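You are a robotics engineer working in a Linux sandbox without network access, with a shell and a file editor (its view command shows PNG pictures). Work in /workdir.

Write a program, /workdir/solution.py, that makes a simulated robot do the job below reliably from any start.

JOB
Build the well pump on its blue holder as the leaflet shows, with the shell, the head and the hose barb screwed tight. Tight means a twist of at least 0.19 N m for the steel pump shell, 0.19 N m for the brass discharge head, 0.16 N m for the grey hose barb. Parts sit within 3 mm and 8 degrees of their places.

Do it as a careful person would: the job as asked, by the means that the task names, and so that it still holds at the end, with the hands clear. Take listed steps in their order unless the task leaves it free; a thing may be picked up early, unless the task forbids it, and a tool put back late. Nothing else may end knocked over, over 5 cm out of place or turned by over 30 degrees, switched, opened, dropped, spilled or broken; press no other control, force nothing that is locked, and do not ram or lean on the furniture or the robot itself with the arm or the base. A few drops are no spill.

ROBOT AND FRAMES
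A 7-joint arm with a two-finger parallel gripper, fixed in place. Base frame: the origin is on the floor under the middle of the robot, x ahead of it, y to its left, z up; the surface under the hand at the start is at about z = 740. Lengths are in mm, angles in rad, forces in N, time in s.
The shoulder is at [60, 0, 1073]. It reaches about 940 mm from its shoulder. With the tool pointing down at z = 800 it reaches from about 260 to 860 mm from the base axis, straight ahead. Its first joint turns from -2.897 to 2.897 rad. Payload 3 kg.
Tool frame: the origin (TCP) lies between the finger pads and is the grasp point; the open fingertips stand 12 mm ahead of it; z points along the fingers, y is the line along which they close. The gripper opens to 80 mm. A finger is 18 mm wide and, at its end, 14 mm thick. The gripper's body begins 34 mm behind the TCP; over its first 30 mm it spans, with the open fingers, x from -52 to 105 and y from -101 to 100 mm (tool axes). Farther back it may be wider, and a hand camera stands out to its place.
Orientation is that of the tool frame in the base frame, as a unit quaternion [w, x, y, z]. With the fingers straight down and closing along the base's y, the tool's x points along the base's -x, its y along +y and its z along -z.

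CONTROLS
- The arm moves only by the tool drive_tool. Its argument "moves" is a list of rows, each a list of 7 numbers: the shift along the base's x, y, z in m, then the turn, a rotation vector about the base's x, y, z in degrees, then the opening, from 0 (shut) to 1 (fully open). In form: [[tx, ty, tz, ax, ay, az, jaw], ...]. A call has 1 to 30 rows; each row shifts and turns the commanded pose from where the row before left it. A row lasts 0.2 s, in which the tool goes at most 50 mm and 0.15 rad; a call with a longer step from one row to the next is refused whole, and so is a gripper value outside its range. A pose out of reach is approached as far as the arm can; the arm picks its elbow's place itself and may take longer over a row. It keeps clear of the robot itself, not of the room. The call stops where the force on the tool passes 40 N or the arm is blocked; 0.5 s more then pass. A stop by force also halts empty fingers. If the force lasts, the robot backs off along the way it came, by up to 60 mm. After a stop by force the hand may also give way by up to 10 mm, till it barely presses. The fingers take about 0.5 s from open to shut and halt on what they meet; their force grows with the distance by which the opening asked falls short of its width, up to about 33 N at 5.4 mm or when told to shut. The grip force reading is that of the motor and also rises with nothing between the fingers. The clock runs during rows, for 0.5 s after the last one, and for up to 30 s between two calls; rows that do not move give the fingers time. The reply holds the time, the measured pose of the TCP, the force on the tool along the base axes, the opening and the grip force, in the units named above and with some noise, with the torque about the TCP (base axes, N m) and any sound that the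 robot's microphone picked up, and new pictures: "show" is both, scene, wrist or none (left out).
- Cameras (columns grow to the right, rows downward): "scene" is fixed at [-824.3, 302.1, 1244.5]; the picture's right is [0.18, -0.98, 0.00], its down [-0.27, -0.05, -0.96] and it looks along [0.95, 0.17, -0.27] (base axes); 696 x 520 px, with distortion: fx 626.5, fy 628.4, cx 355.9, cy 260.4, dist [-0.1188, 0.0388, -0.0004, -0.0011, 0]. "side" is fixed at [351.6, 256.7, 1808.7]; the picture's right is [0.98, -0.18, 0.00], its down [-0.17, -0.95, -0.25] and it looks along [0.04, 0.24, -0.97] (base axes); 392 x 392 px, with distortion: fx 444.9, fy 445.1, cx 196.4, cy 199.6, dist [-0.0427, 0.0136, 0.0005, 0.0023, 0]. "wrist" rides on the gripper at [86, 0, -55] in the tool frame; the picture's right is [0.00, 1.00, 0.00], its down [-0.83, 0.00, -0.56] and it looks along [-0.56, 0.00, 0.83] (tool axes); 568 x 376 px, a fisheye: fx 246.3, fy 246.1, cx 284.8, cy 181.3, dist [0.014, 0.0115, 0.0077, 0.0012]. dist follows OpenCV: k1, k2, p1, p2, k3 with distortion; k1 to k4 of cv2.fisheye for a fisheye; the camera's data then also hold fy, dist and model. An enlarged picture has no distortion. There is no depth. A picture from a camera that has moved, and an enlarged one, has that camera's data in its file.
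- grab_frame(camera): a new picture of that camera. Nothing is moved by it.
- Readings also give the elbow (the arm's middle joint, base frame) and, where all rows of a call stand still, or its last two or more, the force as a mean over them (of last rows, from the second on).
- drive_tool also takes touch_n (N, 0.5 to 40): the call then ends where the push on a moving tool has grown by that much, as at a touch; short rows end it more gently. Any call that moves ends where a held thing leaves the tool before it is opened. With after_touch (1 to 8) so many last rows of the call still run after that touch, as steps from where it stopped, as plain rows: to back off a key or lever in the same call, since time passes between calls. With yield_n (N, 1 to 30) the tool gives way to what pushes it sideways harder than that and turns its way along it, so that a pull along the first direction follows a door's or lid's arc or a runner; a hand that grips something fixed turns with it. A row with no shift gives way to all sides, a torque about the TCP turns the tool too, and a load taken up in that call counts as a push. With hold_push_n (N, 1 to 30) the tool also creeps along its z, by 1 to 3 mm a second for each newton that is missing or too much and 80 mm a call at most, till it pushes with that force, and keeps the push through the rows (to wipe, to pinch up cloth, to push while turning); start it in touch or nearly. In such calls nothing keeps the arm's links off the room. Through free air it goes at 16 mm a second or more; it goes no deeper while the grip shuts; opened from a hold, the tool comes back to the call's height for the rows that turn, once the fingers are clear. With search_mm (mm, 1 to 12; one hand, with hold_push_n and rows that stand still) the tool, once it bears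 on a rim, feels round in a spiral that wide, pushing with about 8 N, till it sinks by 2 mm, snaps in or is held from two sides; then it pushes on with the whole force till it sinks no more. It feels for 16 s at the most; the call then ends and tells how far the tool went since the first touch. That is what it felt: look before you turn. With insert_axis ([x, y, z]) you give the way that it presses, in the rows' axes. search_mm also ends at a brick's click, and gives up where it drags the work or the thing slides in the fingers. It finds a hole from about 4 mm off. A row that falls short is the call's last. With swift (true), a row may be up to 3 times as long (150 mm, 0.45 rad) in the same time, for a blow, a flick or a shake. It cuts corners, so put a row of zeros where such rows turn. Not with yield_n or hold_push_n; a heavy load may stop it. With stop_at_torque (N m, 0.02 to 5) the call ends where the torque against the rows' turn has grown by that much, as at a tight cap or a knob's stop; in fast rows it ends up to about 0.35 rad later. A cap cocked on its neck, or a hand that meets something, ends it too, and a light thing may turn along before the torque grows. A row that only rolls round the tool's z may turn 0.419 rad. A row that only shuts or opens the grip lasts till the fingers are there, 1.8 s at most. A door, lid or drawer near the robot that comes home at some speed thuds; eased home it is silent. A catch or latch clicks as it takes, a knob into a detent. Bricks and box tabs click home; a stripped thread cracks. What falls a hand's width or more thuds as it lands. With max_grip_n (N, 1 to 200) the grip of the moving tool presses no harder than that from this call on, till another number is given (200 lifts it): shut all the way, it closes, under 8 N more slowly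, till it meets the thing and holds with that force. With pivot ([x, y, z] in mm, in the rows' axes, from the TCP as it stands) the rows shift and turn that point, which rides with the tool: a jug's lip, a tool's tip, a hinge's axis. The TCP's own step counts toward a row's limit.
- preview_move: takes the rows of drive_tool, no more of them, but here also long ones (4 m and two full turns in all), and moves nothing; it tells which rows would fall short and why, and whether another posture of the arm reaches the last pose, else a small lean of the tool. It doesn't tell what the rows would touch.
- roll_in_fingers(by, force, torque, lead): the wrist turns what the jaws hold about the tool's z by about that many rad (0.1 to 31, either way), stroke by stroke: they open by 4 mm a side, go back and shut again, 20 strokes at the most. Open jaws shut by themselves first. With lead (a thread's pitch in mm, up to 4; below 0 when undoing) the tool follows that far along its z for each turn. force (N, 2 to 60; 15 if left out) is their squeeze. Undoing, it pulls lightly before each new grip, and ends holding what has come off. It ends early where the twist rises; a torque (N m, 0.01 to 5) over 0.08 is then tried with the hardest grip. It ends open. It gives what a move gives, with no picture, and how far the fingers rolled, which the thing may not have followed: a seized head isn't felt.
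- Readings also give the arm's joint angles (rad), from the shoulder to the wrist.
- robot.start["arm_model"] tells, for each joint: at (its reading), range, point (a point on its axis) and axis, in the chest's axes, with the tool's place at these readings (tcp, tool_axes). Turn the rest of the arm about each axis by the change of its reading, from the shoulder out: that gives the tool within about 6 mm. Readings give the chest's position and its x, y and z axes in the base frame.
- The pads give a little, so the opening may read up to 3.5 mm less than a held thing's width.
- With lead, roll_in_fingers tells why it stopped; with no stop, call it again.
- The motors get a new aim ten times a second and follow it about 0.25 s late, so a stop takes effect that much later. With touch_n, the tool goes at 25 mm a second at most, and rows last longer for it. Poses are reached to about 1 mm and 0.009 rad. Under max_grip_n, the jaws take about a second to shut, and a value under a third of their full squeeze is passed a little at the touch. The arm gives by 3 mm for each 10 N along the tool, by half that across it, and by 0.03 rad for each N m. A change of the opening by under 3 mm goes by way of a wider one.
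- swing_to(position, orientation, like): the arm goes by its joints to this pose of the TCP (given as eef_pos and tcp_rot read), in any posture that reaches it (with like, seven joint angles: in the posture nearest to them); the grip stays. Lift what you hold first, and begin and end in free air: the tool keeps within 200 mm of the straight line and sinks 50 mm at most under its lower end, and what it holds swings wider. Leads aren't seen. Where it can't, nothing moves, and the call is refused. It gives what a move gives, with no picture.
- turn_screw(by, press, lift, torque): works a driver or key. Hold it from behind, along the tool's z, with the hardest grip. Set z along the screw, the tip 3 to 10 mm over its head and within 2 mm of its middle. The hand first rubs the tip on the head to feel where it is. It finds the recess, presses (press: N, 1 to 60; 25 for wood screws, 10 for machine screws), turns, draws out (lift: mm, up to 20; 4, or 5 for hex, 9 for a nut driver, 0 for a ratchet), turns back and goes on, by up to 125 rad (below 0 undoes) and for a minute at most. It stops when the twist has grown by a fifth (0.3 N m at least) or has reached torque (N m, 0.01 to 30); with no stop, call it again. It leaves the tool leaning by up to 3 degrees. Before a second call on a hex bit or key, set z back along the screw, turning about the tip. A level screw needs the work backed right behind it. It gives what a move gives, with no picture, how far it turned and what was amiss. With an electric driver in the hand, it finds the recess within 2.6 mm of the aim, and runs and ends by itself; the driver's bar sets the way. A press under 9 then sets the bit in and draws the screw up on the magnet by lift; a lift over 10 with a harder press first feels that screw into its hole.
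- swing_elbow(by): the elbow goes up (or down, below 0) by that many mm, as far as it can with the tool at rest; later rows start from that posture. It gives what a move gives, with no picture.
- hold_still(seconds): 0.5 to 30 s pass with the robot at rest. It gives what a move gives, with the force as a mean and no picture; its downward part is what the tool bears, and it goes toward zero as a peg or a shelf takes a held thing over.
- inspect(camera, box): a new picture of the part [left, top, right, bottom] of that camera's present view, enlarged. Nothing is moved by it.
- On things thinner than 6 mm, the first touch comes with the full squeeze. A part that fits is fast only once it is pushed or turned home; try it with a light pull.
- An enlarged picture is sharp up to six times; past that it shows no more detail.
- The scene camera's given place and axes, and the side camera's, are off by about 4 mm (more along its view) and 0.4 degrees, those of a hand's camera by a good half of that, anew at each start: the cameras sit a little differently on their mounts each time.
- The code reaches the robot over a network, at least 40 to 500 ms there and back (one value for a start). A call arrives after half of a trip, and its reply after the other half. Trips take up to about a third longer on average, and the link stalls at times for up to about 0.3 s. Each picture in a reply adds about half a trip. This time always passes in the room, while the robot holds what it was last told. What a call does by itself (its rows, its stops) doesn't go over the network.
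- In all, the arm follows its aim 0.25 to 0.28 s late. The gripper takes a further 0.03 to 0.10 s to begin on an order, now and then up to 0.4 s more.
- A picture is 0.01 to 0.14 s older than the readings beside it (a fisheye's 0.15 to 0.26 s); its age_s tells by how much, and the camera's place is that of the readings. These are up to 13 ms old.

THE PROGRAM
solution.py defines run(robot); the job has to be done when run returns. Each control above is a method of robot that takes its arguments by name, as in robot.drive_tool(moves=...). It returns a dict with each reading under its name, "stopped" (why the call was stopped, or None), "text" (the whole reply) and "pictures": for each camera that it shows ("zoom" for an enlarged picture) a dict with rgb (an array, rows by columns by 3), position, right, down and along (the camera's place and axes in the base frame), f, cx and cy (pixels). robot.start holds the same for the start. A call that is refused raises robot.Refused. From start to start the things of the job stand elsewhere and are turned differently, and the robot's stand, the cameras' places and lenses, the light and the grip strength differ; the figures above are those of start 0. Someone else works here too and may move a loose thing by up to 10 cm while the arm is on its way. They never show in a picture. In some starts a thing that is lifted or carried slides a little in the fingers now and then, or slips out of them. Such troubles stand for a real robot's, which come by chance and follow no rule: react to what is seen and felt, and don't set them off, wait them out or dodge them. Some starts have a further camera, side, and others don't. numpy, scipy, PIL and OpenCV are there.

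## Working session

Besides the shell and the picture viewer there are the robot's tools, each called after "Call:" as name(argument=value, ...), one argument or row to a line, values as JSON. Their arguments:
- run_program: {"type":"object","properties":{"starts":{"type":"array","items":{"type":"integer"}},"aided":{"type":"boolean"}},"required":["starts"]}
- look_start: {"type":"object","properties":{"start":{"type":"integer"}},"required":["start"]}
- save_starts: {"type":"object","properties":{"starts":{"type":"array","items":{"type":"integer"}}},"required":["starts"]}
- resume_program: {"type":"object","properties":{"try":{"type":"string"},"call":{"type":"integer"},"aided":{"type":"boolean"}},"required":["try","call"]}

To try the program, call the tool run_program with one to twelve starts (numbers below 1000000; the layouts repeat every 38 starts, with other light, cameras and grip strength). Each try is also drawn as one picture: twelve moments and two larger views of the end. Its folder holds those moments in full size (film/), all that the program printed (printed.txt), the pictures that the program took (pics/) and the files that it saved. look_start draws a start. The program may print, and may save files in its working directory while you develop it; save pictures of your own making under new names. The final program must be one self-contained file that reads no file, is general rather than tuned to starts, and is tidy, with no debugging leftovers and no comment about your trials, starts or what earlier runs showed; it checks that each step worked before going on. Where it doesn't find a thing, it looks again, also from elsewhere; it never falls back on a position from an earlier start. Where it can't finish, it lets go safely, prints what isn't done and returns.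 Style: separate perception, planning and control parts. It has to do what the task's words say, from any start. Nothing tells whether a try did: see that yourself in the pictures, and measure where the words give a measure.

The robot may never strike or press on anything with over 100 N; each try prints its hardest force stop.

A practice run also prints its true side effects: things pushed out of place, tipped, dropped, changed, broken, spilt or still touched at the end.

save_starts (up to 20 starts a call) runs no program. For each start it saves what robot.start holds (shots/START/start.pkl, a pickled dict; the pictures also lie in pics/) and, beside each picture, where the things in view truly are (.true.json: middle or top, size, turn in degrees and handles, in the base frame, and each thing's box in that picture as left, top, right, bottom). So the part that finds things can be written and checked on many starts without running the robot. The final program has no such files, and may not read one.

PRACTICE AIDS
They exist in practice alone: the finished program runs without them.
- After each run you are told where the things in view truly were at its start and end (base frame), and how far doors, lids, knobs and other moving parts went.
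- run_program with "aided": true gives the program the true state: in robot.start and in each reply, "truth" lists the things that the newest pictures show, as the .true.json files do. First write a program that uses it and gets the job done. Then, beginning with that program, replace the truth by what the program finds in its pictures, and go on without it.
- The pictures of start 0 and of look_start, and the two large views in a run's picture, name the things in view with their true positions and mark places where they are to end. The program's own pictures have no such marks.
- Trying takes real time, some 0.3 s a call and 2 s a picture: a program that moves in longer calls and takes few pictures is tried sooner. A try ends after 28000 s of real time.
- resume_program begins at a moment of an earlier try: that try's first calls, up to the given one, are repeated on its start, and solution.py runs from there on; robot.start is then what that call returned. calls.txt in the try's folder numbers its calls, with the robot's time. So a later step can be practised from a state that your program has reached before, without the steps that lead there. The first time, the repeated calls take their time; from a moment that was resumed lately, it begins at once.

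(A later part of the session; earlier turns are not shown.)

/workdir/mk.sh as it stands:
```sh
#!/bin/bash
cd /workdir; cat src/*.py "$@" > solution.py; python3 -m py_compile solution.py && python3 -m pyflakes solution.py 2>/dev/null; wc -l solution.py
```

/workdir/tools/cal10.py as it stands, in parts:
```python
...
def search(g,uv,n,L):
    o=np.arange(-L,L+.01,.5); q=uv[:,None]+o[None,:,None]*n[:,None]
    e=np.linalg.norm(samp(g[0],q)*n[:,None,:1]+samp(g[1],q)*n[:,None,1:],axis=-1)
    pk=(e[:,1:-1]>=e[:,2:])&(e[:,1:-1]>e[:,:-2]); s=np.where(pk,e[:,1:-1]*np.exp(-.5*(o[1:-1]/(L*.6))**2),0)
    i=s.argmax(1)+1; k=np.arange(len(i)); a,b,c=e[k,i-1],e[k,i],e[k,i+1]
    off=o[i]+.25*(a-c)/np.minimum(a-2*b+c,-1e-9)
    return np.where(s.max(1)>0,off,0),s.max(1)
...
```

```bash
cd /workdir && cat src/i_*.py; cat exp/debug.py
```

```text
# =============================================================================
# The job
# =============================================================================

# Places in the holder's frame: those that the camera is aimed at from above, and its enlarged views.
STATIONS = [(40, -30), (-180, 0), (240, 0)]
MORE_STATIONS = [(-120, 110), (160, 110), (300, -140), (-200, -150)]
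TILES = [(x, y) for x in (-220, 40, 300) for y in (-130, 130)]
CLOSE_RISE = 45.0           # how far over its grasp the hand takes a close look at a part
SEAT_PLAY = 4.0             # how much too high a part that is home may look
GUIDING_GRIP = 4.0          # a grip, in N, in which a part can line up with the shaft
ATTEMPTS = 6
ENTRY_SPINS = rad([0, 0, 8, -8, 20, -20, 30])      # how far an impeller is turned for each try at the shaft


class Scout:
    """Takes the hand about the bench and keeps the world up to date with what its camera sees."""

    def __init__(self, robot):
        self.arm, self.chain, self.world = Arm(robot), Chain(robot.start), World()
        self.eye, self.plan = Eye(self.arm), Planner(self.chain, self.world)
        self.held = None            # the part in the fingers, with its pose in the tool frame
        self.surveyed = False       # whether the bench was surveyed since the last grasp

    def swing(self, posture, splits=3):
        """Swings the arm to a posture; what the robot refuses is done in halves, at last in a straight line."""
        goal = self.chain.tool_pose(posture)
        try:
            self.arm.swing(goal, posture)
        except Refusal:
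            if not splits:
                return self.arm.move(goal)
            self.swing((self.arm.joints + posture) / 2, splits - 1)
            self.swing(posture, splits - 1)

    def travel(self, visit):
        """Takes the tool to the pose above a visit, over everything on the bench."""
        balls = hand_balls(self.arm.opening, self.held)
        for floor in (LOOSE_TOP, LOOSE_TOP, LOOSE_TOP / 2, 0.0):
            route = plan_route(self.chain, self.world.obstacles(floor=floor), balls, self.arm.joints, visit.posture_above)
            if route is None:
                continue
            rise, stops = route
            if rise == 0 or self.arm.drive(self.arm.aim.shifted(rise * UP)):
                for posture in stops:
                    self.swing(posture)
                return self.arm.move(visit.above)
        raise Setback("the arm finds no free way")

    def view(self, point, heading, leans=(20, 30, 40), distance=430, off_axis=rad(8)):
        """Aims the camera at a point and tells whether there was a way to."""
        visit = self.plan.view(point, heading, leans, distance, off_axis, self.arm.opening, self.arm.joints)
        if visit:
            self.travel(visit)
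        return visit is not None

    def holder_candidates(self):
        """Places where the holder may be: from the first pictures, then from a look all round."""
        pictures = [Picture(data) for data in self.arm.robot.start["pictures"].values()]
        guesses = sorted(sum(map(holder_guesses, pictures), []), key=lambda guess: -guess[0])
        yield from thinned([spot for _, spot in guesses], 80)[:3]
        for bearing in bearing_of(self.arm.pose.p - self.chain.shoulder) + rad([0, -45, 45, -90, 90, -135, 135]):
            if self.view(standing(self.chain.shoulder + 600 * heading_vector(bearing)).p, bearing):
                yield from [spot for _, spot in holder_guesses(self.eye.frame())]

    def find_holder(self):
        for spot in self.holder_candidates():
            if self.view(spot, bearing_of(spot - self.chain.shoulder)):
                fit = fit_holder(self.eye.look(spot + 50 * UP, 150), spot)
                if fit.match > 0.45:
                    return fit.pose.at_height(BENCH_Z)
        raise Setback("the blue holder was not found")

    def calibrate(self):
        """Measures the holder's place and the camera's mount together, from views all round the holder."""
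        holder, pictures = self.world.holder, []
        middle = holder.p + 70 * UP
        self.arm.set_jaws(50)
        for heading, lean in ((340, 0), (30, 30), (150, 30), (200, 0)):
            if self.view(middle, holder.yaw + rad(heading), (lean, 15), 300, rad(5)):
                pictures.append(self.eye.look(middle, 105))
        tips = self.eye.look(self.arm.pose.p, 45, mask_hand=False)
        marks = [(tips, fingertip_outline(self.arm.opening), self.arm.pose)]
        fit = Fit(holder, 0.0, 0, fingertip_mount(tips, self.arm.pose, self.arm.opening))
        for spread, reach in ((8, 8), (3, 3), (3, 1)):
            fit = fit_pose(pictures, holder_outline, fit.pose, (spread, spread, 2, 0, 0, 0.05), reach, fit.mount, marks)
        if len(pictures) < 3 or fit.match < 0.5:
            raise Setback("the holder could not be measured")
        self.world.holder, self.eye.mount = fit.pose, fit.mount

    def photograph(self, stations):
        """From each station, the whole view and then enlarged views of the bench."""
        holder, views = self.world.holder, []
        self.arm.set_jaws(FULL_OPENING)
        for x, y in stations:
            if self.view(holder.to_world([x, y, 0]), holder.yaw + np.pi / 2):
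                views.append([self.eye.frame()] + [self.eye.look(holder.to_world([*tile, 0]), 165)
                                                   for tile in TILES if abs(tile[0] - x) < 300])
        if not views:
            raise Setback("the camera cannot be brought over the bench")
        return views

    def parts_in(self, stations, bare=None):
        for picture in sum(stations, []):
            self.world.hide_fixed(picture)
        return find_parts(stations, self.world.wanted(), self.world.holder, bare)

    def survey(self, views=None):
        """Finds the loose parts and whatever else is on the bench; looks from elsewhere if one is missing."""
        world, views = self.world, views or self.photograph(STATIONS)
        for further in (MORE_STATIONS[:2], MORE_STATIONS[2:], []):
            stations = [[picture.copy() for picture in view[1:]] for view in views]
            world.parts = self.parts_in(stations, world.bare)
            if not world.missing() or not further:
                break
            views = views + self.photograph(further)
        world.bare = world.bare or EdgeMap(sum(stations, []), world.holder)
        frames = [view[0] for view in views[:len(STATIONS)]]
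        for frame in frames:
            world.hide_fixed(frame)
        world.set_clutter(find_clutter(frames, world.holder))
        self.surveyed = True

    def explore(self):
        """Finds the holder, the leaflet and the parts, and measures the camera's mount."""
        world = self.world
        world.leaflet, world.bare, self.eye.mount = None, None, np.zeros(6)
        world.holder = self.find_holder()
        views = self.photograph(STATIONS)
        frames = [view[0] for view in views] + [Picture(self.arm.robot.start["pictures"]["scene"])]
        world.leaflet = fit_leaflet(frames, world.holder).pose
        self.calibrate()
        for picture in sum(views, []):
            picture.pose = picture.given.nudged(self.eye.mount)
        world.leaflet = fit_leaflet(frames, world.holder).pose
        self.survey(views)
        world.kit_area = [part.pose.p for part in world.parts]

    def newcomer_near(self, part):
        """Whether a part shows within the hand's span of this one where none was known to be."""
        def known(seen):
            return any(other.kind == seen.kind and gap(other.pose.p, seen.pose.p) < 8 for other in self.world.parts)

        return any(seen.score > CLEAR_SIGHTING and gap(seen.pose.p, part.pose.p) < 150 and not known(seen)
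                   for seen in self.parts_in([[self.eye.look(part.pose.p, 170)]]))

    def look_at(self, part):
        return self.eye.look(part.middle, SHAPES[part.kind].size + 8)

    def height_on_pump(self, step, highest, from_here=False):
        """How high the step's part sits on the pump, if it shows there up to a height.

        The first view in which it is down at its rest settles the matter.
        """
        holder, height = self.world.holder, None
        heights = np.arange(step.rest - 5, highest + 5, 0.5)
        point = holder.p + (heights.mean() + SHAPES[step.kind].height / 2) * UP
        radius = np.hypot((np.ptp(heights) + SHAPES[step.kind].height) / 2, SHAPES[step.kind].radius) + 8
        heading = self.arm.pose.yaw
        for side in (None, 0, 100) if from_here else (0, 100):
            if side is None or self.view(point, heading + rad(side), (-15, 0), 250, 0.0):
                fit = fit_on_axis(self.eye.look(point, radius), step.kind, holder, heights)
                if fit.match > 0.45 and fit.count > 30:
                    height = fit.pose.p[2] - holder.p[2]
                    if height < step.rest + SEAT_PLAY:
                        break
        return height


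class Builder(Scout):
    """Handles the parts and builds the pump."""

    def take(self, part, visit):
        """Grips a part and lifts it."""
        arm, grip = self.arm, part.grip
        arm.set_jaws(grip.width + JAW_PLAY)
        self.travel(visit)
        surveyed, self.surveyed = self.surveyed, False
        if not surveyed and self.newcomer_near(part):
            raise Setback(f"something has been moved near the {part.kind}")
        arm.move(visit.pose.shifted(CLOSE_RISE * UP), step=15, touch_n=8)
        fit = fit_close(self.look_at(part), part)
        if fit.match < 0.3:
            raise Setback(f"the {part.kind} does not show where it was")
        goal = visit.pose.shifted(fit.pose.to_world(grip.height * UP) - part.pose.to_world(grip.height * UP))
        arm.move(goal.shifted(CLOSE_RISE * UP))
        arm.move(goal, step=8, touch_n=8)
        arm.settle(goal, within=0.5, tries=3)
        arm.set_jaws(0, max_grip_n=grip.force)
        if not grip.holds(arm.opening):
            raise Setback(f"the fingers closed to {arm.opening} mm on the {part.kind}")
        pose = arm.pose.inverse() @ fit.pose
        self.held = part.at(pose.shifted([0, -pose.to_world(grip.height * UP)[1], 0]))
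        self.world.parts.remove(part)
        if self.plan.on_pump(part.pose.p):
            arm.rise(LOOK_RISE, step=10, touch_n=20)
        else:
            arm.rise(LOOK_RISE)

    def look_at_held(self):
        """Measures the held part's pose anew, and tells whether it is much as it was."""
        part = self.held.at(self.arm.pose @ self.held.pose)
        if not part.grip.holds(self.arm.opening):
            raise Setback(f"the {part.kind} has left the fingers")
        pose = fit_held(self.look_at(part), part, self.arm.pose).pose
        self.held = part.at(self.arm.pose.inverse() @ pose)
        return np.linalg.norm(pose.p - part.pose.p) < 3 and (part.pose.inverse() @ pose).tilt < rad(4)

    def carry(self, make_plan):
        """Takes the held part to the visit of a plan, which is made anew if the part has slid."""
        for _ in range(3):
            plan = make_plan()
            if plan is None:
                raise Setback(f"there is no way to put the {self.held.kind} down as it is held")
            self.travel(plan[0])
            if self.look_at_held():
                return plan
        raise Setback(f"the {self.held.kind} does not keep still in the fingers")

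    def held_height(self):
        """The height of the held part's foot over the holder's."""
        return (self.arm.pose @ self.held.pose).p[2] - self.world.holder.p[2]

    def let_go(self, play, rise):
        self.arm.set_jaws(self.arm.opening + play)
        self.held = None
        self.arm.rise(rise)

    def put_down(self, keep_free=None):
        """Stands the held part on an open place of the bench."""
        _, placed = self.carry(lambda: self.plan.parking(self.held, self.arm.joints, keep_free))
        goal, was_tipped = setting_pose(self.held, placed), self.held.tipped
        if not self.arm.drive(goal.shifted(6 * UP), step=15, touch_n=8):
            self.world.clutter.append([*placed.middle[:2], 40.0, BENCH_Z + LOOSE_TOP / 2])
            raise Setback(f"something is in the way where the {placed.kind} was to be put down")
        self.arm.drive(goal.shifted(-3 * UP), step=1.5, touch_n=4)
        self.world.parts.append(placed)
        self.let_go(JAW_PLAY, LOOK_RISE)
        if was_tipped:
            self.survey()

    def make_way(self, parts):
        """Moves one of the parts to an open place, or else what keeps the hand from one."""
        plan = self.plan.first_move(parts, self.arm.joints)
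        if plan:
            part, visit, freed = plan
            self.take(part, visit)
            self.put_down(freed)
        return plan is not None

    def rearrange(self, awkward_parts):
        """Stands parts elsewhere for as long as there are awkward ones that the hand can get at."""
        for _ in range(4):
            parts = awkward_parts()
            if not parts or not self.make_way(parts):
                return

    def fetch(self, step):
        """Ends with the step's part in the fingers, held so that it can be put on."""
        for _ in range(6):
            parts = self.world.upright(step.kind)
            parts = [part for part in parts if self.plan.on_pump(part.pose.p)] or parts
            if not parts:
                raise Setback(f"no upright {step.kind} was found on the bench")
            plan = self.plan.best_grasp(parts, self.plan.fitting_leans(step), self.arm.joints)
            if plan:
                return self.take(*plan)
            if not self.make_way(parts):
                break
        raise Setback(f"the hand cannot get at the {step.kind}")

    def lower(self, step, at, lowest):
        """One try at lowering the held part by feel; at(height) is the tool pose for a height of its foot."""
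        arm, tip = self.arm, self.held.pose.p
        bottom, entered = at(lowest - 3 * (lowest < step.rest + 1)), max(step.captive, lowest + 2.5)
        guided = at(step.captive - 2) if step.captive else bottom
        if self.held_height() > step.gate + 15:
            arm.settle(at(self.held_height()), tip, within=0.7, tries=3)
        if not arm.drive(at(step.gate), step=6, touch_n=6):
            return False
        arm.settle(at(step.gate), tip)
        arm.drive(guided, step=2.5, touch_n=8)
        if self.held_height() > entered and GRIPS[step.kind].holds(arm.opening):
            blocked = self.held_height()
            arm.feel_in()
            if entered < self.held_height() < blocked - 2:
                arm.drive(arm.aim.at_height(guided.p[2]), step=2.5, touch_n=8)
        if self.held_height() > entered:
            return False
        if step.captive and arm.aim.p[2] > bottom.p[2]:
            arm.drive(arm.aim.at_height(bottom.p[2]), step=4, touch_n=8, max_grip_n=GUIDING_GRIP)
        return bool(step.captive) or GRIPS[step.kind].holds(arm.opening)

    def put_on(self, step):
        """Lowers the held part onto the pump and lets go; tells at what height."""
        arm, plan = self.arm, None
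        for spin in ENTRY_SPINS if step.kind == "impeller" else np.zeros(3):
            plan = plan or self.carry(lambda: self.plan.placing(step, self.held, arm.joints))
            _, yaw, lowest = plan
            if self.lower(step, lambda z: self.plan.pump_goal(self.held, z, yaw + spin), lowest):
                height = self.held_height()
                self.world.built.append(step)
                self.let_go(RELEASE_PLAY, step.hover - height)
                return height
            arm.rise(step.hover - self.held_height(), step=10, touch_n=20)
            if not self.look_at_held():
                plan = None
        raise Setback(f"the {step.kind} does not go onto the pump")

    def twist_held(self, limit):
        """Grips hard and turns by small steps; tells the twist that the part bore, up to the limit."""
        arm = self.arm
        arm.drive(arm.aim, pause=2)
        idle, twist = arm.reading["torque"][2], 0.0
        arm.set_jaws(0)
        for _ in range(20):
            arm.move(Pose(arm.aim.p, turn(-0.01 * UP) @ arm.aim.R), pause=2)
            twist = arm.reading["torque"][2] - idle
            if twist >= limit:
                break
        return twist

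    def screw_tight(self, step):
        """Screws down the part that rests on its thread, until it bears more than the twist asked for."""
        arm, grip = self.arm, WRENCH_GRIPS[step.kind]
        visit = self.plan.wrench(step, arm.joints)
        if visit is None:
            raise Setback(f"the hand cannot get over the {step.kind}")
        arm.set_jaws(grip.width + JAW_PLAY, max_grip_n=200)
        self.travel(visit)
        arm.move(visit.pose, step=8, touch_n=8)
        arm.settle(visit.pose)
        twist = 0.0
        for _ in range(5):
            reply = arm.call("roll_in_fingers", by=31, force=20, torque=1.6 * step.twist, lead=THREAD_PITCH)
            arm.jaw = arm.opening
            if reply["stopped"]:
                twist = self.twist_held(1.2 * step.twist)
                arm.set_jaws(grip.width + JAW_PLAY)
                if twist >= 1.2 * step.twist:
                    break
        arm.move(arm.aim.at_height(visit.above.p[2]))
        if twist < 1.2 * step.twist:
            raise Setback(f"the {step.kind} does not get tight")

    def free_hand(self):
        """Lifts the hand clear and stands what it holds on the bench; what jams on the pump is left there."""
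        arm = self.arm
        clear = arm.aim.at_height(max(arm.aim.p[2], self.plan.clear_height(arm.pose, self.held)))
        if self.held:
            jammed = not arm.drive(clear, step=10, touch_n=20) and self.plan.on_pump((arm.pose @ self.held.pose).p)
            if jammed or not self.held.grip.holds(arm.opening):
                self.held = None
        if self.held:
            return self.put_down()
        arm.set_jaws(arm.jaw or arm.opening + RELEASE_PLAY)
        arm.drive(clear, step=20)

    def recover(self, step):
        """Frees the hand and finds the parts afresh, also the step's part if it is on the pump."""
        world = self.world
        self.free_hand()
        self.survey()
        if step in world.built or step.kind not in world.missing():
            return
        height = self.height_on_pump(step, max(step.rest, step.gate - 4))
        if height is not None:
            world.parts = [part for part in world.parts if not (part.tipped and part.kind == step.kind)]
            if height < step.rest + SEAT_PLAY:
                world.built.append(step)
            else:
                world.parts.append(Part(step.kind, world.holder.shifted(height * UP)))

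    def carry_out(self, step):
        if step not in self.world.built:
            self.rearrange(self.world.tipped)
            if step is STEPS[0] or step.kind == "shell":
                self.rearrange(lambda: self.plan.soon_out_of_reach(self.arm.joints))
            self.fetch(step)
            released = self.put_on(step)
            height = self.height_on_pump(step, released, from_here=released < step.rest + 3)
            if height is not None and height > step.rest + SEAT_PLAY:
                self.world.built.remove(step)
                raise Setback(f"the {step.kind} sits too high")
        if step.twist:
            self.screw_tight(step)

    def persist(self, action, recover):
        """Tries an action until it works, and tells whether it did."""
        for attempt in range(ATTEMPTS):
            try:
                if attempt:
                    recover()
                action()
                return True
            except Setback as setback:
                print(f"Setback: {setback}.")
        return False

    def withdraw(self):
        """Leaves the hand empty and clear of the work."""
        arm = self.arm
        if not self.persist(self.free_hand, lambda: None) and self.held:
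            arm.drive(arm.aim.at_height(BENCH_Z), step=5, touch_n=4)
            arm.set_jaws(arm.opening + JAW_PLAY)
        arm.drive(arm.aim.shifted(80 * UP))


def run(robot):
    builder, left = Builder(robot), list(STEPS)
    if builder.persist(builder.explore, lambda: None):
        while left and builder.persist(lambda: builder.carry_out(left[0]), lambda: builder.recover(left[0])):
            left.pop(0)
        builder.withdraw()
    print("Not done: " + ", ".join(map(str, left)) if left else "The pump is built and screwed tight.")


# ---------------- practice logging (not part of the final program) ----------------
import pickle, time, functools
np.set_printoptions(precision=2, suppress=True, linewidth=220)
_LOG = open('log.txt', 'w'); _B = [None]; _N = [0]; _LOOKS = {}
def L(*a):
    t = _B[0].arm.reading.get('t') if _B[0] else 0
    _LOG.write(f"[{_N[0]} t{t} c{time.process_time():.0f}] " + ' '.join(str(x) for x in a) + '\n'); _LOG.flush()
class _Robot:
    def __init__(s, r): s._r = r; s.start = r.start; s.Refused = r.Refused
    def __getattr__(s, name):
        f = getattr(s._r, name)
        def g(**k):
            _N[0] += 1; rep = f(**k)
            if name in ('inspect', 'grab_frame'):
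                _LOOKS[_N[0]] = {k: _B[0].arm.reading[k] for k in ('eef_pos', 'tcp_rot', 'opening')}
            elif rep.get('stopped') or name == 'roll_in_fingers':
                L('   ', name, 'STOP', rep.get('stopped'), rep['eef_pos'], 'F', rep['ft_force'], 'T', rep['torque'], 'op', rep['opening'], {k: v for k, v in rep.items() if k in ('fingers rolled', 'strokes', 'sound', 'heard')})
            if name not in ('inspect', 'grab_frame') and ('sound' in rep['text'] or 'heard' in rep['text']):
                L('    sound', [l for l in rep['text'].split('\n') if 'sound' in l or 'heard' in l])
            return rep
        return g
def _wrap(owner, name, show=None, pre=None):
    f = owner[name] if isinstance(owner, dict) else getattr(owner, name)
    @functools.wraps(f)
    def g(*a, **k):
        if pre: pre(*a, **k)
        try: r = f(*a, **k)
        except Setback as e:
            if not getattr(e, 'logged', 0): e.logged = 1; L('SETBACK', name, e)
            raise
        if show: show(r, *a, **k)
        return r
    if isinstance(owner, dict): owner[name] = g
    else: setattr(owner, name, g)
_G = globals()
def _loc(p): return _B[0].world.holder.to_local(p).round(1)
def _lean(p): return round(np.degrees(np.arccos(-p.R[2, 2])))
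def _save(b, step):
    pickle.dump(dict(n=_N[0], holder=(b.world.holder.p, b.world.holder.R), leaflet=(b.world.leaflet.p, b.world.leaflet.R), clutter=b.world.clutter, kit=b.world.kit_area,
        parts=[(p.kind, p.pose.p, p.pose.R) for p in b.world.parts], bare=b.world.bare.density, built=len(b.world.built), mount=b.eye.mount, jaw=b.arm.jaw,
        start={k: v for k, v in b.arm.robot.start.items()} if step.number == 2 else None), open(f'state{step.number}.pkl', 'wb'))
    pickle.dump(_LOOKS, open('looks.pkl', 'wb'))
_seen = set()
def _pre_step(b, step):
    L('==', step)
    if step.number not in _seen: _seen.add(step.number); _save(b, step)
_wrap(Builder, 'carry_out', pre=_pre_step)
_wrap(Scout, 'calibrate', lambda r, b: L('holder', b.world.holder.p, round(b.world.holder.yaw, 3), 'mount', b.eye.mount * [1, 1, 1, 1e3, 1e3, 1e3]))
_wrap(Scout, 'survey', lambda r, b, *a: L('survey', len(b.world.parts), ' '.join(f"{p.kind[:3]}{'T%d' % np.degrees(p.pose.tilt) if p.tipped else ''}{p.middle[:2].round().astype(int)}{p.score:.2f}" for p in b.world.parts)))
_wrap(Scout, 'parts_in', lambda r, b, st, *a: len(st) == 1 and L('  wide', ' '.join(f"{p.kind[:3]}{p.pose.p[:2].round().astype(int)}{p.score:.2f}" for p in r)))
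_wrap(Builder, 'take', lambda r, b, p, v: L('  taken op', b.arm.opening, 'held', b.held.pose.p), lambda b, p, v: L(' take', p.kind, 'TIPPED' * bool(p.tipped), p.pose.p[:2].round(), _loc(p.pose.p)[:2].round(), 'lean', _lean(v.pose), 'head', round(np.degrees(v.pose.yaw)), 'cost', round(v.cost, 1)))
_wrap(Builder, 'put_down'); _wrap(Planner, 'parking', lambda r, *a: r and L('  parked', r[1].pose.p, 'tilt', round(np.degrees(r[1].pose.tilt)), 'lean', _lean(r[0].pose)))
_wrap(Builder, 'put_on', lambda r, b, s: L('  released', round(r, 1), 'rest', s.rest))
_wrap(Builder, 'twist_held', lambda r, b, s: L('  twist', round(r, 3), 'z', _loc(b.arm.pose.p)))
_wrap(Builder, 'recover'); _wrap(Scout, 'explore')
_wrap(_G, 'fit_holder', lambda r, *a: L('fit_holder', r.pose.p, round(r.match, 2)))
_wrap(_G, 'fit_leaflet', lambda r, *a: L('leaflet', _loc(r.pose.p), round(r.match, 2)))
_wrap(_G, 'fit_close', lambda r, pic, p: L('  close', round(r.match, 2), (r.pose.p - p.pose.p)[:2]))
_wrap(_G, 'fit_held', lambda r, pic, p, t: L('  inhand', round(r.match, 2), r.count, t.R.T @ (r.pose.p - p.pose.p), np.degrees(t.R.T @ turn_vector(r.pose.R @ p.pose.R.T))))
_wrap(_G, 'fit_on_axis', lambda r, *a: L('  axis', round(r.match, 2), r.count, _loc(r.pose.p), round(np.degrees(r.pose.tilt), 1)))
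_init = Scout.__init__
def _init2(s, robot): _init(s, robot); _B[0] = s
Scout.__init__ = _init2
_run = run
def run(robot):
    try: _run(_Robot(robot))
    finally: import resource; L('END', resource.getrusage(0).ru_maxrss // 1000, 'MB'); pickle.dump(_LOOKS, open('looks.pkl', 'wb'))
```

```bash
cd /workdir && ./mk.sh && awk 'length>120 {print FILENAME":"FNR": "length}' src/*.py; python3 - <<'E'
import ast,re
src=open('/workdir/solution.py').read()
t=ast.parse(src)
names=set()
for n in ast.walk(t):
    if isinstance(n,(ast.FunctionDef,ast.ClassDef)): names.add(n.name)
for n in t.body:
    if isinstance(n,ast.Assign):
        for tg in n.targets:
            for x in ast.walk(tg):
                if isinstance(x,ast.Name): names.add(x.id)
for n in sorted(names):
    c=len(re.findall(r'\b'+n+r'\b',src))
    if c<2: print(n,c)
E
python3 -m pyflakes --version; cat tools/chk.py; cat tools/ed.py; ls runs | tail -3
```

```text
2042 solution.py
src/b_kit.py:65: 125
src/e_parts.py:226: 124
src/e_parts.py:305: 121
src/f_reach.py:66: 122
src/g_plan.py:43: 122
src/g_plan.py:91: 122
src/g_plan.py:228: 122
src/g_plan.py:267: 122
src/g_plan.py:284: 122
src/i_job.py:42: 122
__matmul__ 1
__str__ 1
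"""Short digest of runs: python3 tools/chk.py 022"""
import sys,glob,re
for d in sorted(glob.glob(f'/workdir/runs/{sys.argv[1]}_start*'),key=lambda d:int(d.split('start')[1])):
    try: ls=open(d+'/log.txt').read().split('\n')
    except FileNotFoundError: print(d,'no log'); continue
    print('#',d.split('/')[-1],ls[-2][:22], next((l.split('] ')[1] for l in ls if '] holder' in l),''))
    step=''; T=[]; shown=0
    for l in ls:
        if not l: continue
        n=l.split(' ')[0][1:]; b=l.split('] ',1)[1].strip(); show=False
        if b.startswith('=='): step=b.split()[2]
        w=b.split()
        if w[0] in('SETBACK','parked','sound'): show=True
        if w[0]=='survey': 
            sc=re.findall(r'\](\d\.\d\d)',b); b=f"survey {w[1]} min {min(sc,default=0)}"; show=step!='' or w[1]!='14'
        if w[0]=='close' and float(w[1])<.42: show=True
        if w[0]=='inhand':
            v=[float(x) for x in re.findall(r'-?\d+\.\d*',b)]
            show=v[0]<.55 or max(map(abs,v[1:4]))>1.6 or max(map(abs,v[4:7]))>7
        if w[0]=='axis' and float(w[1])<.5: show=True
        if w[0]=='twist' and float(w[1])>.36: show=True
        if 'STOP' in b and 'roll_in' not in b:
            b=re.sub(r'stopped in row \d+: ','',b); b=re.sub(r'the force on the tool changed.*?tool got','touch',b); show=True
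            b=re.sub(r' T \[.*','',b)
        if 'STOP touch' in b:
            T.append(f"s{step}:{float(b.split(',')[2].split(']')[0])-740:.0f}"); continue
        if show and shown<14: print('  ',n,'s'+step,b[:140]); shown+=1
    print('   touches',' '.join(T[:22]),len(T))
def sub(f,pairs):
    f='/workdir/'+f; s=open(f).read()
    for a,b in pairs:
        assert s.count(a)==1,(f,s.count(a),a)
        s=s.replace(a,b)
    open(f,'w').write(s)
def between(f,a,b,new):
    """replace from the start of text a up to (not including) text b; b=None: to the end"""
    f='/workdir/'+f; s=open(f).read(); assert s.count(a)==1,(f,a); i=s.index(a); j=len(s) if b is None else s.index(b,i+1)
    open(f,'w').write(s[:i]+new+s[j:])
036_start67
036_start68
036_start70
python3.13: No module named pyflakes
```

```bash
cd /workdir && python3 - <<'E'
import glob,re,collections
res=collections.defaultdict(list)
for d in sorted(glob.glob('runs/0[23]*_start*')):
    try: ls=open(d+'/log.txt').read().split('\n')
    except FileNotFoundError: continue
    step=None; cur=None
    for l in ls:
        if not l: continue
        b=l.split('] ',1)[1].strip(); w=b.split()
        if w[0]=='==' or w[0]=='END' or w[0]=='SETBACK':
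            if cur is not None: res[step].append((max([c for c in cur],default=(0,0)),d[5:],len(cur)))
            cur=None
            if w[0]=='==': step=w[3]
        if w[0]=='released': cur=[]
        if w[0]=='axis' and cur is not None: cur.append((float(w[1])*(int(w[2])>30),int(w[2])))
for k,v in res.items():
    v.sort(); print(k,len(v),'views>1:',sum(x[2]>1 for x in v),v[:4])
E
grep -n "find_parts\|fit_on_axis" tools/*.py exp/*.py | cut -c1-150
```

```text
(screen) 37 views>1: 0 [((0, 0), '024_start15', 0), ((0, 0), '024_start19', 0), ((0, 0), '024_start21', 0), ((0, 0), '024_start7', 0)]
(impeller) 129 views>1: 0 [((0.54, 89), '025_start31', 1), ((0.56, 90), '035_start60', 1), ((0.56, 92), '035_start61', 1), ((0.58, 90), '035_start52', 1)]
(diffuser) 128 views>1: 1 [((0.6, 164), '035_start55', 1), ((0.61, 170), '031_start24', 1), ((0.62, 173), '027_start11', 1), ((0.63, 165), '036_start67', 1)]
(bearing) 31 views>1: 0 [((0.7, 129), '025_start31', 1), ((0.78, 112), '025_start15', 1), ((0.81, 172), '022_start4', 1), ((0.81, 173), '025_start3', 1)]
(shell) 31 views>1: 0 [((0.54, 191), '022_start2', 1), ((0.61, 190), '035_start40', 1), ((0.61, 194), '036_start67', 1), ((0.61, 195), '035_start52', 1)]
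(head) 31 views>1: 0 [((0.76, 225), '036_start66', 1), ((0.78, 222), '021_start0', 1), ((0.81, 223), '031_start1', 1), ((0.81, 225), '027_start33', 1)]
(poppet) 30 views>1: 0 [((0.59, 132), '022_start2', 1), ((0.62, 133), '021_start0', 1), ((0.64, 133), '022_start4', 1), ((0.65, 132), '022_start5', 1)]
(barb) 30 views>1: 0 [((0.69, 167), '021_start0', 1), ((0.72, 164), '027_start33', 1), ((0.78, 173), '025_start3', 1), ((0.79, 167), '022_start4', 1)]
tools/mock.py:81:find_parts=lambda *a:[cp(p) for p in R[0].w.parts]; find_clutter=lambda *a:R[0].w.clutter
tools/mock.py:83:fit_held=lambda pic,p,t:Fit(p.pose,1,100); fit_on_axis=lambda pic,k,h,hs:Fit(R[0].on[-1].pose,1,100) if R[0].on and R[0].on[-1].kind=
exp/debug.py:62:_wrap(_G, 'fit_on_axis', lambda r, *a: L('  axis', round(r.match, 2), r.count, _loc(r.pose.p), round(np.degrees(r.pose.tilt), 1)))
```

```bash
cd /workdir && grep -h -A0 "roll_in_fingers\|twist\|== step 1[235]" runs/036_start63/log.txt runs/036_start64/log.txt | cut -c1-330; python3 - <<'E'
import glob,re,collections
res=collections.defaultdict(list)
for d in sorted(glob.glob('/workdir/runs/0[23]*_start*')):
    try: ls=open(d+'/log.txt').read().split('\n')
    except FileNotFoundError: continue
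    step=None; tot=0; zs=None
    for l in ls:
        if not l: continue
        b=l.split('] ',1)[1].strip(); w=b.split()
        if w[0]=='==': step=w[3]; tot=0
        if w[0]=='roll_in_fingers':
            m=re.search(r"fingers rolled': ([-\d.]+)",b); tot+=float(m[1]) if m else 0
        if w[0]=='twist': res[step].append((round(tot,1),float(w[-1].strip(']')) if w[-1]!=']' else float(w[-2]),float(w[1])))
for k,v in res.items(): print(k,sorted(x[0] for x in v),'\n  z',sorted(x[1] for x in v))
E
```

```text
[305 t495.5 c74] == step 12 (shell)
--
[338 t551.1 c78]     roll_in_fingers STOP the twist at the wrist rose to the torque asked for [265.2, 537.7, 890.7] F [0.3, -0.1, 1.0] T [0.01, 0.02, -0.02] op 67.7 {'fingers rolled': 18.326, 'strokes': 8}
[341 t627.8 c78]   twist 0.23 z [  0.1  -0.3 150.4]
[343 t630.4 c78] == step 13 (head)
--
[373 t670.3 c80]     roll_in_fingers STOP None [265.2, 538.0, 935.6] F [-0.4, 0.2, 0.0] T [0.04, 0.02, 0.01] op 72.1 {'fingers rolled': 17.628, 'strokes': 7}
[374 t735.7 c80]     roll_in_fingers STOP the twist at the wrist rose to the torque asked for [265.0, 538.8, 938.4] F [0.6, 0.7, -0.1] T [0.0, -0.02, -0.01] op 71.5 {'fingers rolled': 1.449, 'strokes': 3}
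[377 t765.2 c80]   twist 0.28 z [  0.2   0.6 198.1]
--
[400 t799.9 c82] == step 15 (barb)
--
[436 t847.9 c84]     roll_in_fingers STOP None [265.0, 537.8, 952.5] F [0.7, -0.3, -0.2] T [0.0, 0.02, -0.02] op 58.9 {'fingers rolled': 16.232, 'strokes': 6}
[437 t911.5 c84]     roll_in_fingers STOP the twist at the wrist rose to the torque asked for [265.0, 537.5, 952.1] F [-0.4, 0.5, -0.8] T [-0.01, 0.0, 0.0] op 59.1 {'fingers rolled': 2.339, 'strokes': 3}
[441 t942.3 c84]   twist 0.25 z [ -0.1  -0.4 211.9]
--
[289 t417.2 c77] == step 12 (shell)
--
[329 t473.6 c84]     roll_in_fingers STOP the twist at the wrist rose to the torque asked for [164.4, 537.6, 891.1] F [0.1, 0.1, -0.9] T [-0.01, -0.03, 0.02] op 67.7 {'fingers rolled': 18.5, 'strokes': 8}
[332 t548.4 c84]   twist 0.3 z [ -0.6  -0.4 151.6]
[334 t550.5 c84] == step 13 (head)
--
[363 t586.2 c88]     roll_in_fingers STOP None [165.6, 537.8, 933.6] F [0.5, -0.6, 0.2] T [-0.03, -0.01, -0.02] op 71.7 {'fingers rolled': 16.755, 'strokes': 6}
[364 t650.5 c88]     roll_in_fingers STOP the twist at the wrist rose to the torque asked for [165.1, 537.7, 934.0] F [1.1, -0.5, 0.6] T [0.03, 0.02, -0.02] op 72.6 {'fingers rolled': 1.902, 'strokes': 3}
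[367 t679.3 c88]   twist 0.28 z [  0.1  -0.3 194.5]
--
[396 t711.5 c90] == step 15 (barb)
--
[435 t758.1 c95]     roll_in_fingers STOP None [164.8, 537.9, 952.7] F [-0.3, 0.3, 0.3] T [-0.02, -0.01, 0.02] op 59.8 {'fingers rolled': 18.326, 'strokes': 7}
[436 t823.5 c95]     roll_in_fingers STOP the twist at the wrist rose to the torque asked for [165.1, 537.7, 952.7] F [0.4, 0.2, 0.4] T [0.02, 0.0, -0.01] op 59.7 {'fingers rolled': 0.192, 'strokes': 2}
[439 t849.1 c95]   twist 0.26 z [  0.2  -0.3 213.2]
(shell) [18.3, 18.4, 18.4, 18.4, 18.4, 18.4, 18.5, 18.5, 18.5, 18.5, 18.5, 18.5, 18.5, 18.5, 18.5, 18.6, 18.6, 18.6, 18.6, 18.7, 18.7, 18.7, 18.7, 18.7, 18.7, 18.7, 18.7, 18.7, 18.7, 18.8, 18.8] 
  z [149.4, 149.6, 149.7, 149.9, 149.9, 150.1, 150.2, 150.3, 150.3, 150.4, 150.5, 150.5, 150.6, 150.7, 150.8, 150.9, 151.0, 151.0, 151.1, 151.3, 151.3, 151.3, 151.4, 151.6, 151.6, 151.8, 151.8, 152.1, 152.2, 152.3, 153.3]
(head) [18.0, 18.2, 18.2, 18.4, 18.4, 18.5, 18.5, 18.5, 18.5, 18.5, 18.5, 18.5, 18.6, 18.6, 18.6, 18.6, 18.7, 18.7, 18.7, 18.7, 18.7, 18.7, 18.7, 18.7, 18.8, 18.8, 18.9, 18.9, 18.9, 19.1, 19.1] 
  z [193.8, 194.5, 194.5, 194.6, 194.7, 194.7, 194.8, 194.8, 194.8, 194.9, 195.1, 195.1, 195.2, 195.4, 195.5, 195.6, 195.6, 195.7, 195.8, 195.9, 196.0, 196.0, 196.0, 196.2, 196.4, 196.5, 196.5, 196.6, 197.1, 198.1, 199.0]
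(barb) [18.0, 18.2, 18.2, 18.2, 18.3, 18.4, 18.4, 18.5, 18.5, 18.5, 18.5, 18.6, 18.6, 18.6, 18.6, 18.7, 18.7, 18.7, 18.7, 18.7, 18.7, 18.7, 18.7, 18.7, 18.7, 18.7, 18.7, 18.9, 19.0, 20.8] 
  z [210.3, 210.8, 211.0, 211.1, 211.2, 211.3, 211.3, 211.6, 211.6, 211.7, 211.8, 211.8, 211.9, 211.9, 212.0, 212.1, 212.1, 212.2, 212.4, 212.6, 212.6, 212.6, 212.7, 212.8, 212.8, 212.9, 212.9, 212.9, 213.2, 213.6]
```

```bash
cd /workdir && cat exp/resume.py; ls exp; sed -n 60,110p tools/mock.py | cut -c1-260; grep -n "roll_in" tools/mock.py | cut -c1-250; ls runs/036_start64 | head -40
```

```text
# ---------------- practice: rebuild the builder from a saved state ----------------
def revive(robot, folder, number):
    first = pickle.load(open(f'{folder}/state2.pkl', 'rb')); st = pickle.load(open(f'{folder}/state{number}.pkl', 'rb'))
    r = _Robot(robot); now = dict(robot.start)
    r.start = {**first['start'], **{k: v for k, v in now.items() if k != 'pictures'}}
    b = Builder(r); w = b.world
    w.holder, w.leaflet, w.clutter, w.kit_area = Pose(*st['holder']), Pose(*st['leaflet']), st['clutter'], st['kit']
    w.parts = [Part(k, Pose(p, R)) for k, p, R in st['parts']]; w.built = STEPS[:st['built']]; b.eye.mount = st['mount']; b.arm.jaw = st['jaw']
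    import os
    w.bare = EdgeMap([], w.holder); w.bare.density = st['bare'] if 'bare' in st else pickle.load(open(f'{folder}/bare.pkl', 'rb'))
    return b
debug.py
drops.py
ease.py
lib0.py
lib1.py
lib2.py
lib3.py
resume.py
run1.py
run2.py
run3.py
                    if gap(p.pose.p,s.w.holder.p)<10:
                        assert p.kind==STEPS[len(s.on)].kind; p.pose=p.pose.at_height(740+STEPS[len(s.on)].rest); s.on.append(p); s.w.parts.remove(p)
                    elif p.tipped:
                        t=p.pose.tilt; sh=SHAPES[p.kind]; s.log.append(f"SET{np.degrees(t):.0f}/{np.degrees(np.arccos(min(1,-s.tool.R[2,2]))):.0f}/d{p.hull()[:,2].min()-740:.0f}"); m=p.middle*[1,1,0]+740*UP
                        p.tipped=t>rad(SAFE_TILTS[p.kind]+5)
                        p.pose=resting_pose(p.kind,m,turn(bearing_of(p.pose.R[:,2])*UP)@turn([0,rad(RESTING_TILTS[p.kind][0])*p.tipped,0]))
                        if not p.tipped: p.pose=standing(m)
                    else: s.log.append('PARK')
        return s.reply()
    def swing_to(s,position,orientation,like):
        s.q=np.array(like); w,x,y,z=orientation; s.go(Pose(np.array(position),Rotation.from_quat([x,y,z,w]).as_matrix())); return s.reply()
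    def roll_in_fingers(s,**k): s.tq=1e-9; return s.reply('tight')
    def pic(s): return dict(s.start['pictures']['wrist'],rgb=np.zeros((16,16,3),np.uint8))
    def grab_frame(s,camera): return {'pictures':{'wrist':s.pic()}}
    def inspect(s,camera,box): return {'pictures':{'zoom':s.pic()}}
R=[None]
TOPPLE=[os.environ.get('TOPPLE')]; EdgeMap=lambda *a:1
def cp(p): return p.at(Pose(p.pose.p.copy(),p.pose.R if p.tipped else np.eye(3)))
holder_guesses=lambda pic:[(1,R[0].w.holder.p)]
fit_holder=lambda *a:Fit(R[0].w.holder,1,100); fit_leaflet=lambda *a:Fit(R[0].w.leaflet,1,100)
fingertip_mount=lambda *a:np.zeros(6); fit_pose=lambda pics,o,pose,*a,**k:Fit(pose,1,100,np.zeros(6))
find_parts=lambda *a:[cp(p) for p in R[0].w.parts]; find_clutter=lambda *a:R[0].w.clutter
fit_close=lambda pic,p:Fit(cp(min(R[0].w.parts,key=lambda o:gap(o.pose.p,p.pose.p))).pose,1,100)
fit_held=lambda pic,p,t:Fit(p.pose,1,100); fit_on_axis=lambda pic,k,h,hs:Fit(R[0].on[-1].pose,1,100) if R[0].on and R[0].on[-1].kind==k and R[0].on[-1].pose.p[2]-740>hs[0] else Fit(h,0,0)
Builder.twist_held=lambda s,l:l
if os.path.exists('/workdir/tools/mock_extra.py'): exec(open('/workdir/tools/mock_extra.py').read())
if __name__=='__main__':
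    a=sys.argv[1:]; seed=None
    if a[0]=='-m': seed=int(a[1]); a=a[2:]
    out=print
    for n in map(int,a):
        t=time.time(); r=R[0]=Mock(n,None if seed is None else seed*100+n); r.rng=np.random.default_rng(n+100*(seed or 0))
        print=lambda m:r.log.append('' if m.startswith('The pump is') else '['+m[:70]+']') if '['+m[:70]+']' not in r.log else 0
        run(r); out(n,f'{time.time()-t:.0f}s',r.n,'OK' if len(r.on)==14 else 'FAIL',' '.join(l for l in r.log if not re.fullmatch('[a-z][a-z]0',l)),flush=True)
71:    def roll_in_fingers(s,**k): s.tq=1e-9; return s.reply('tight')
calls.txt
film
film.png
log.txt
looks.pkl
pics
printed.txt
solution.py
state10.pkl
state11.pkl
state12.pkl
state13.pkl
state14.pkl
state15.pkl
state2.pkl
state3.pkl
state4.pkl
state5.pkl
state6.pkl
state7.pkl
state8.pkl
state9.pkl
```

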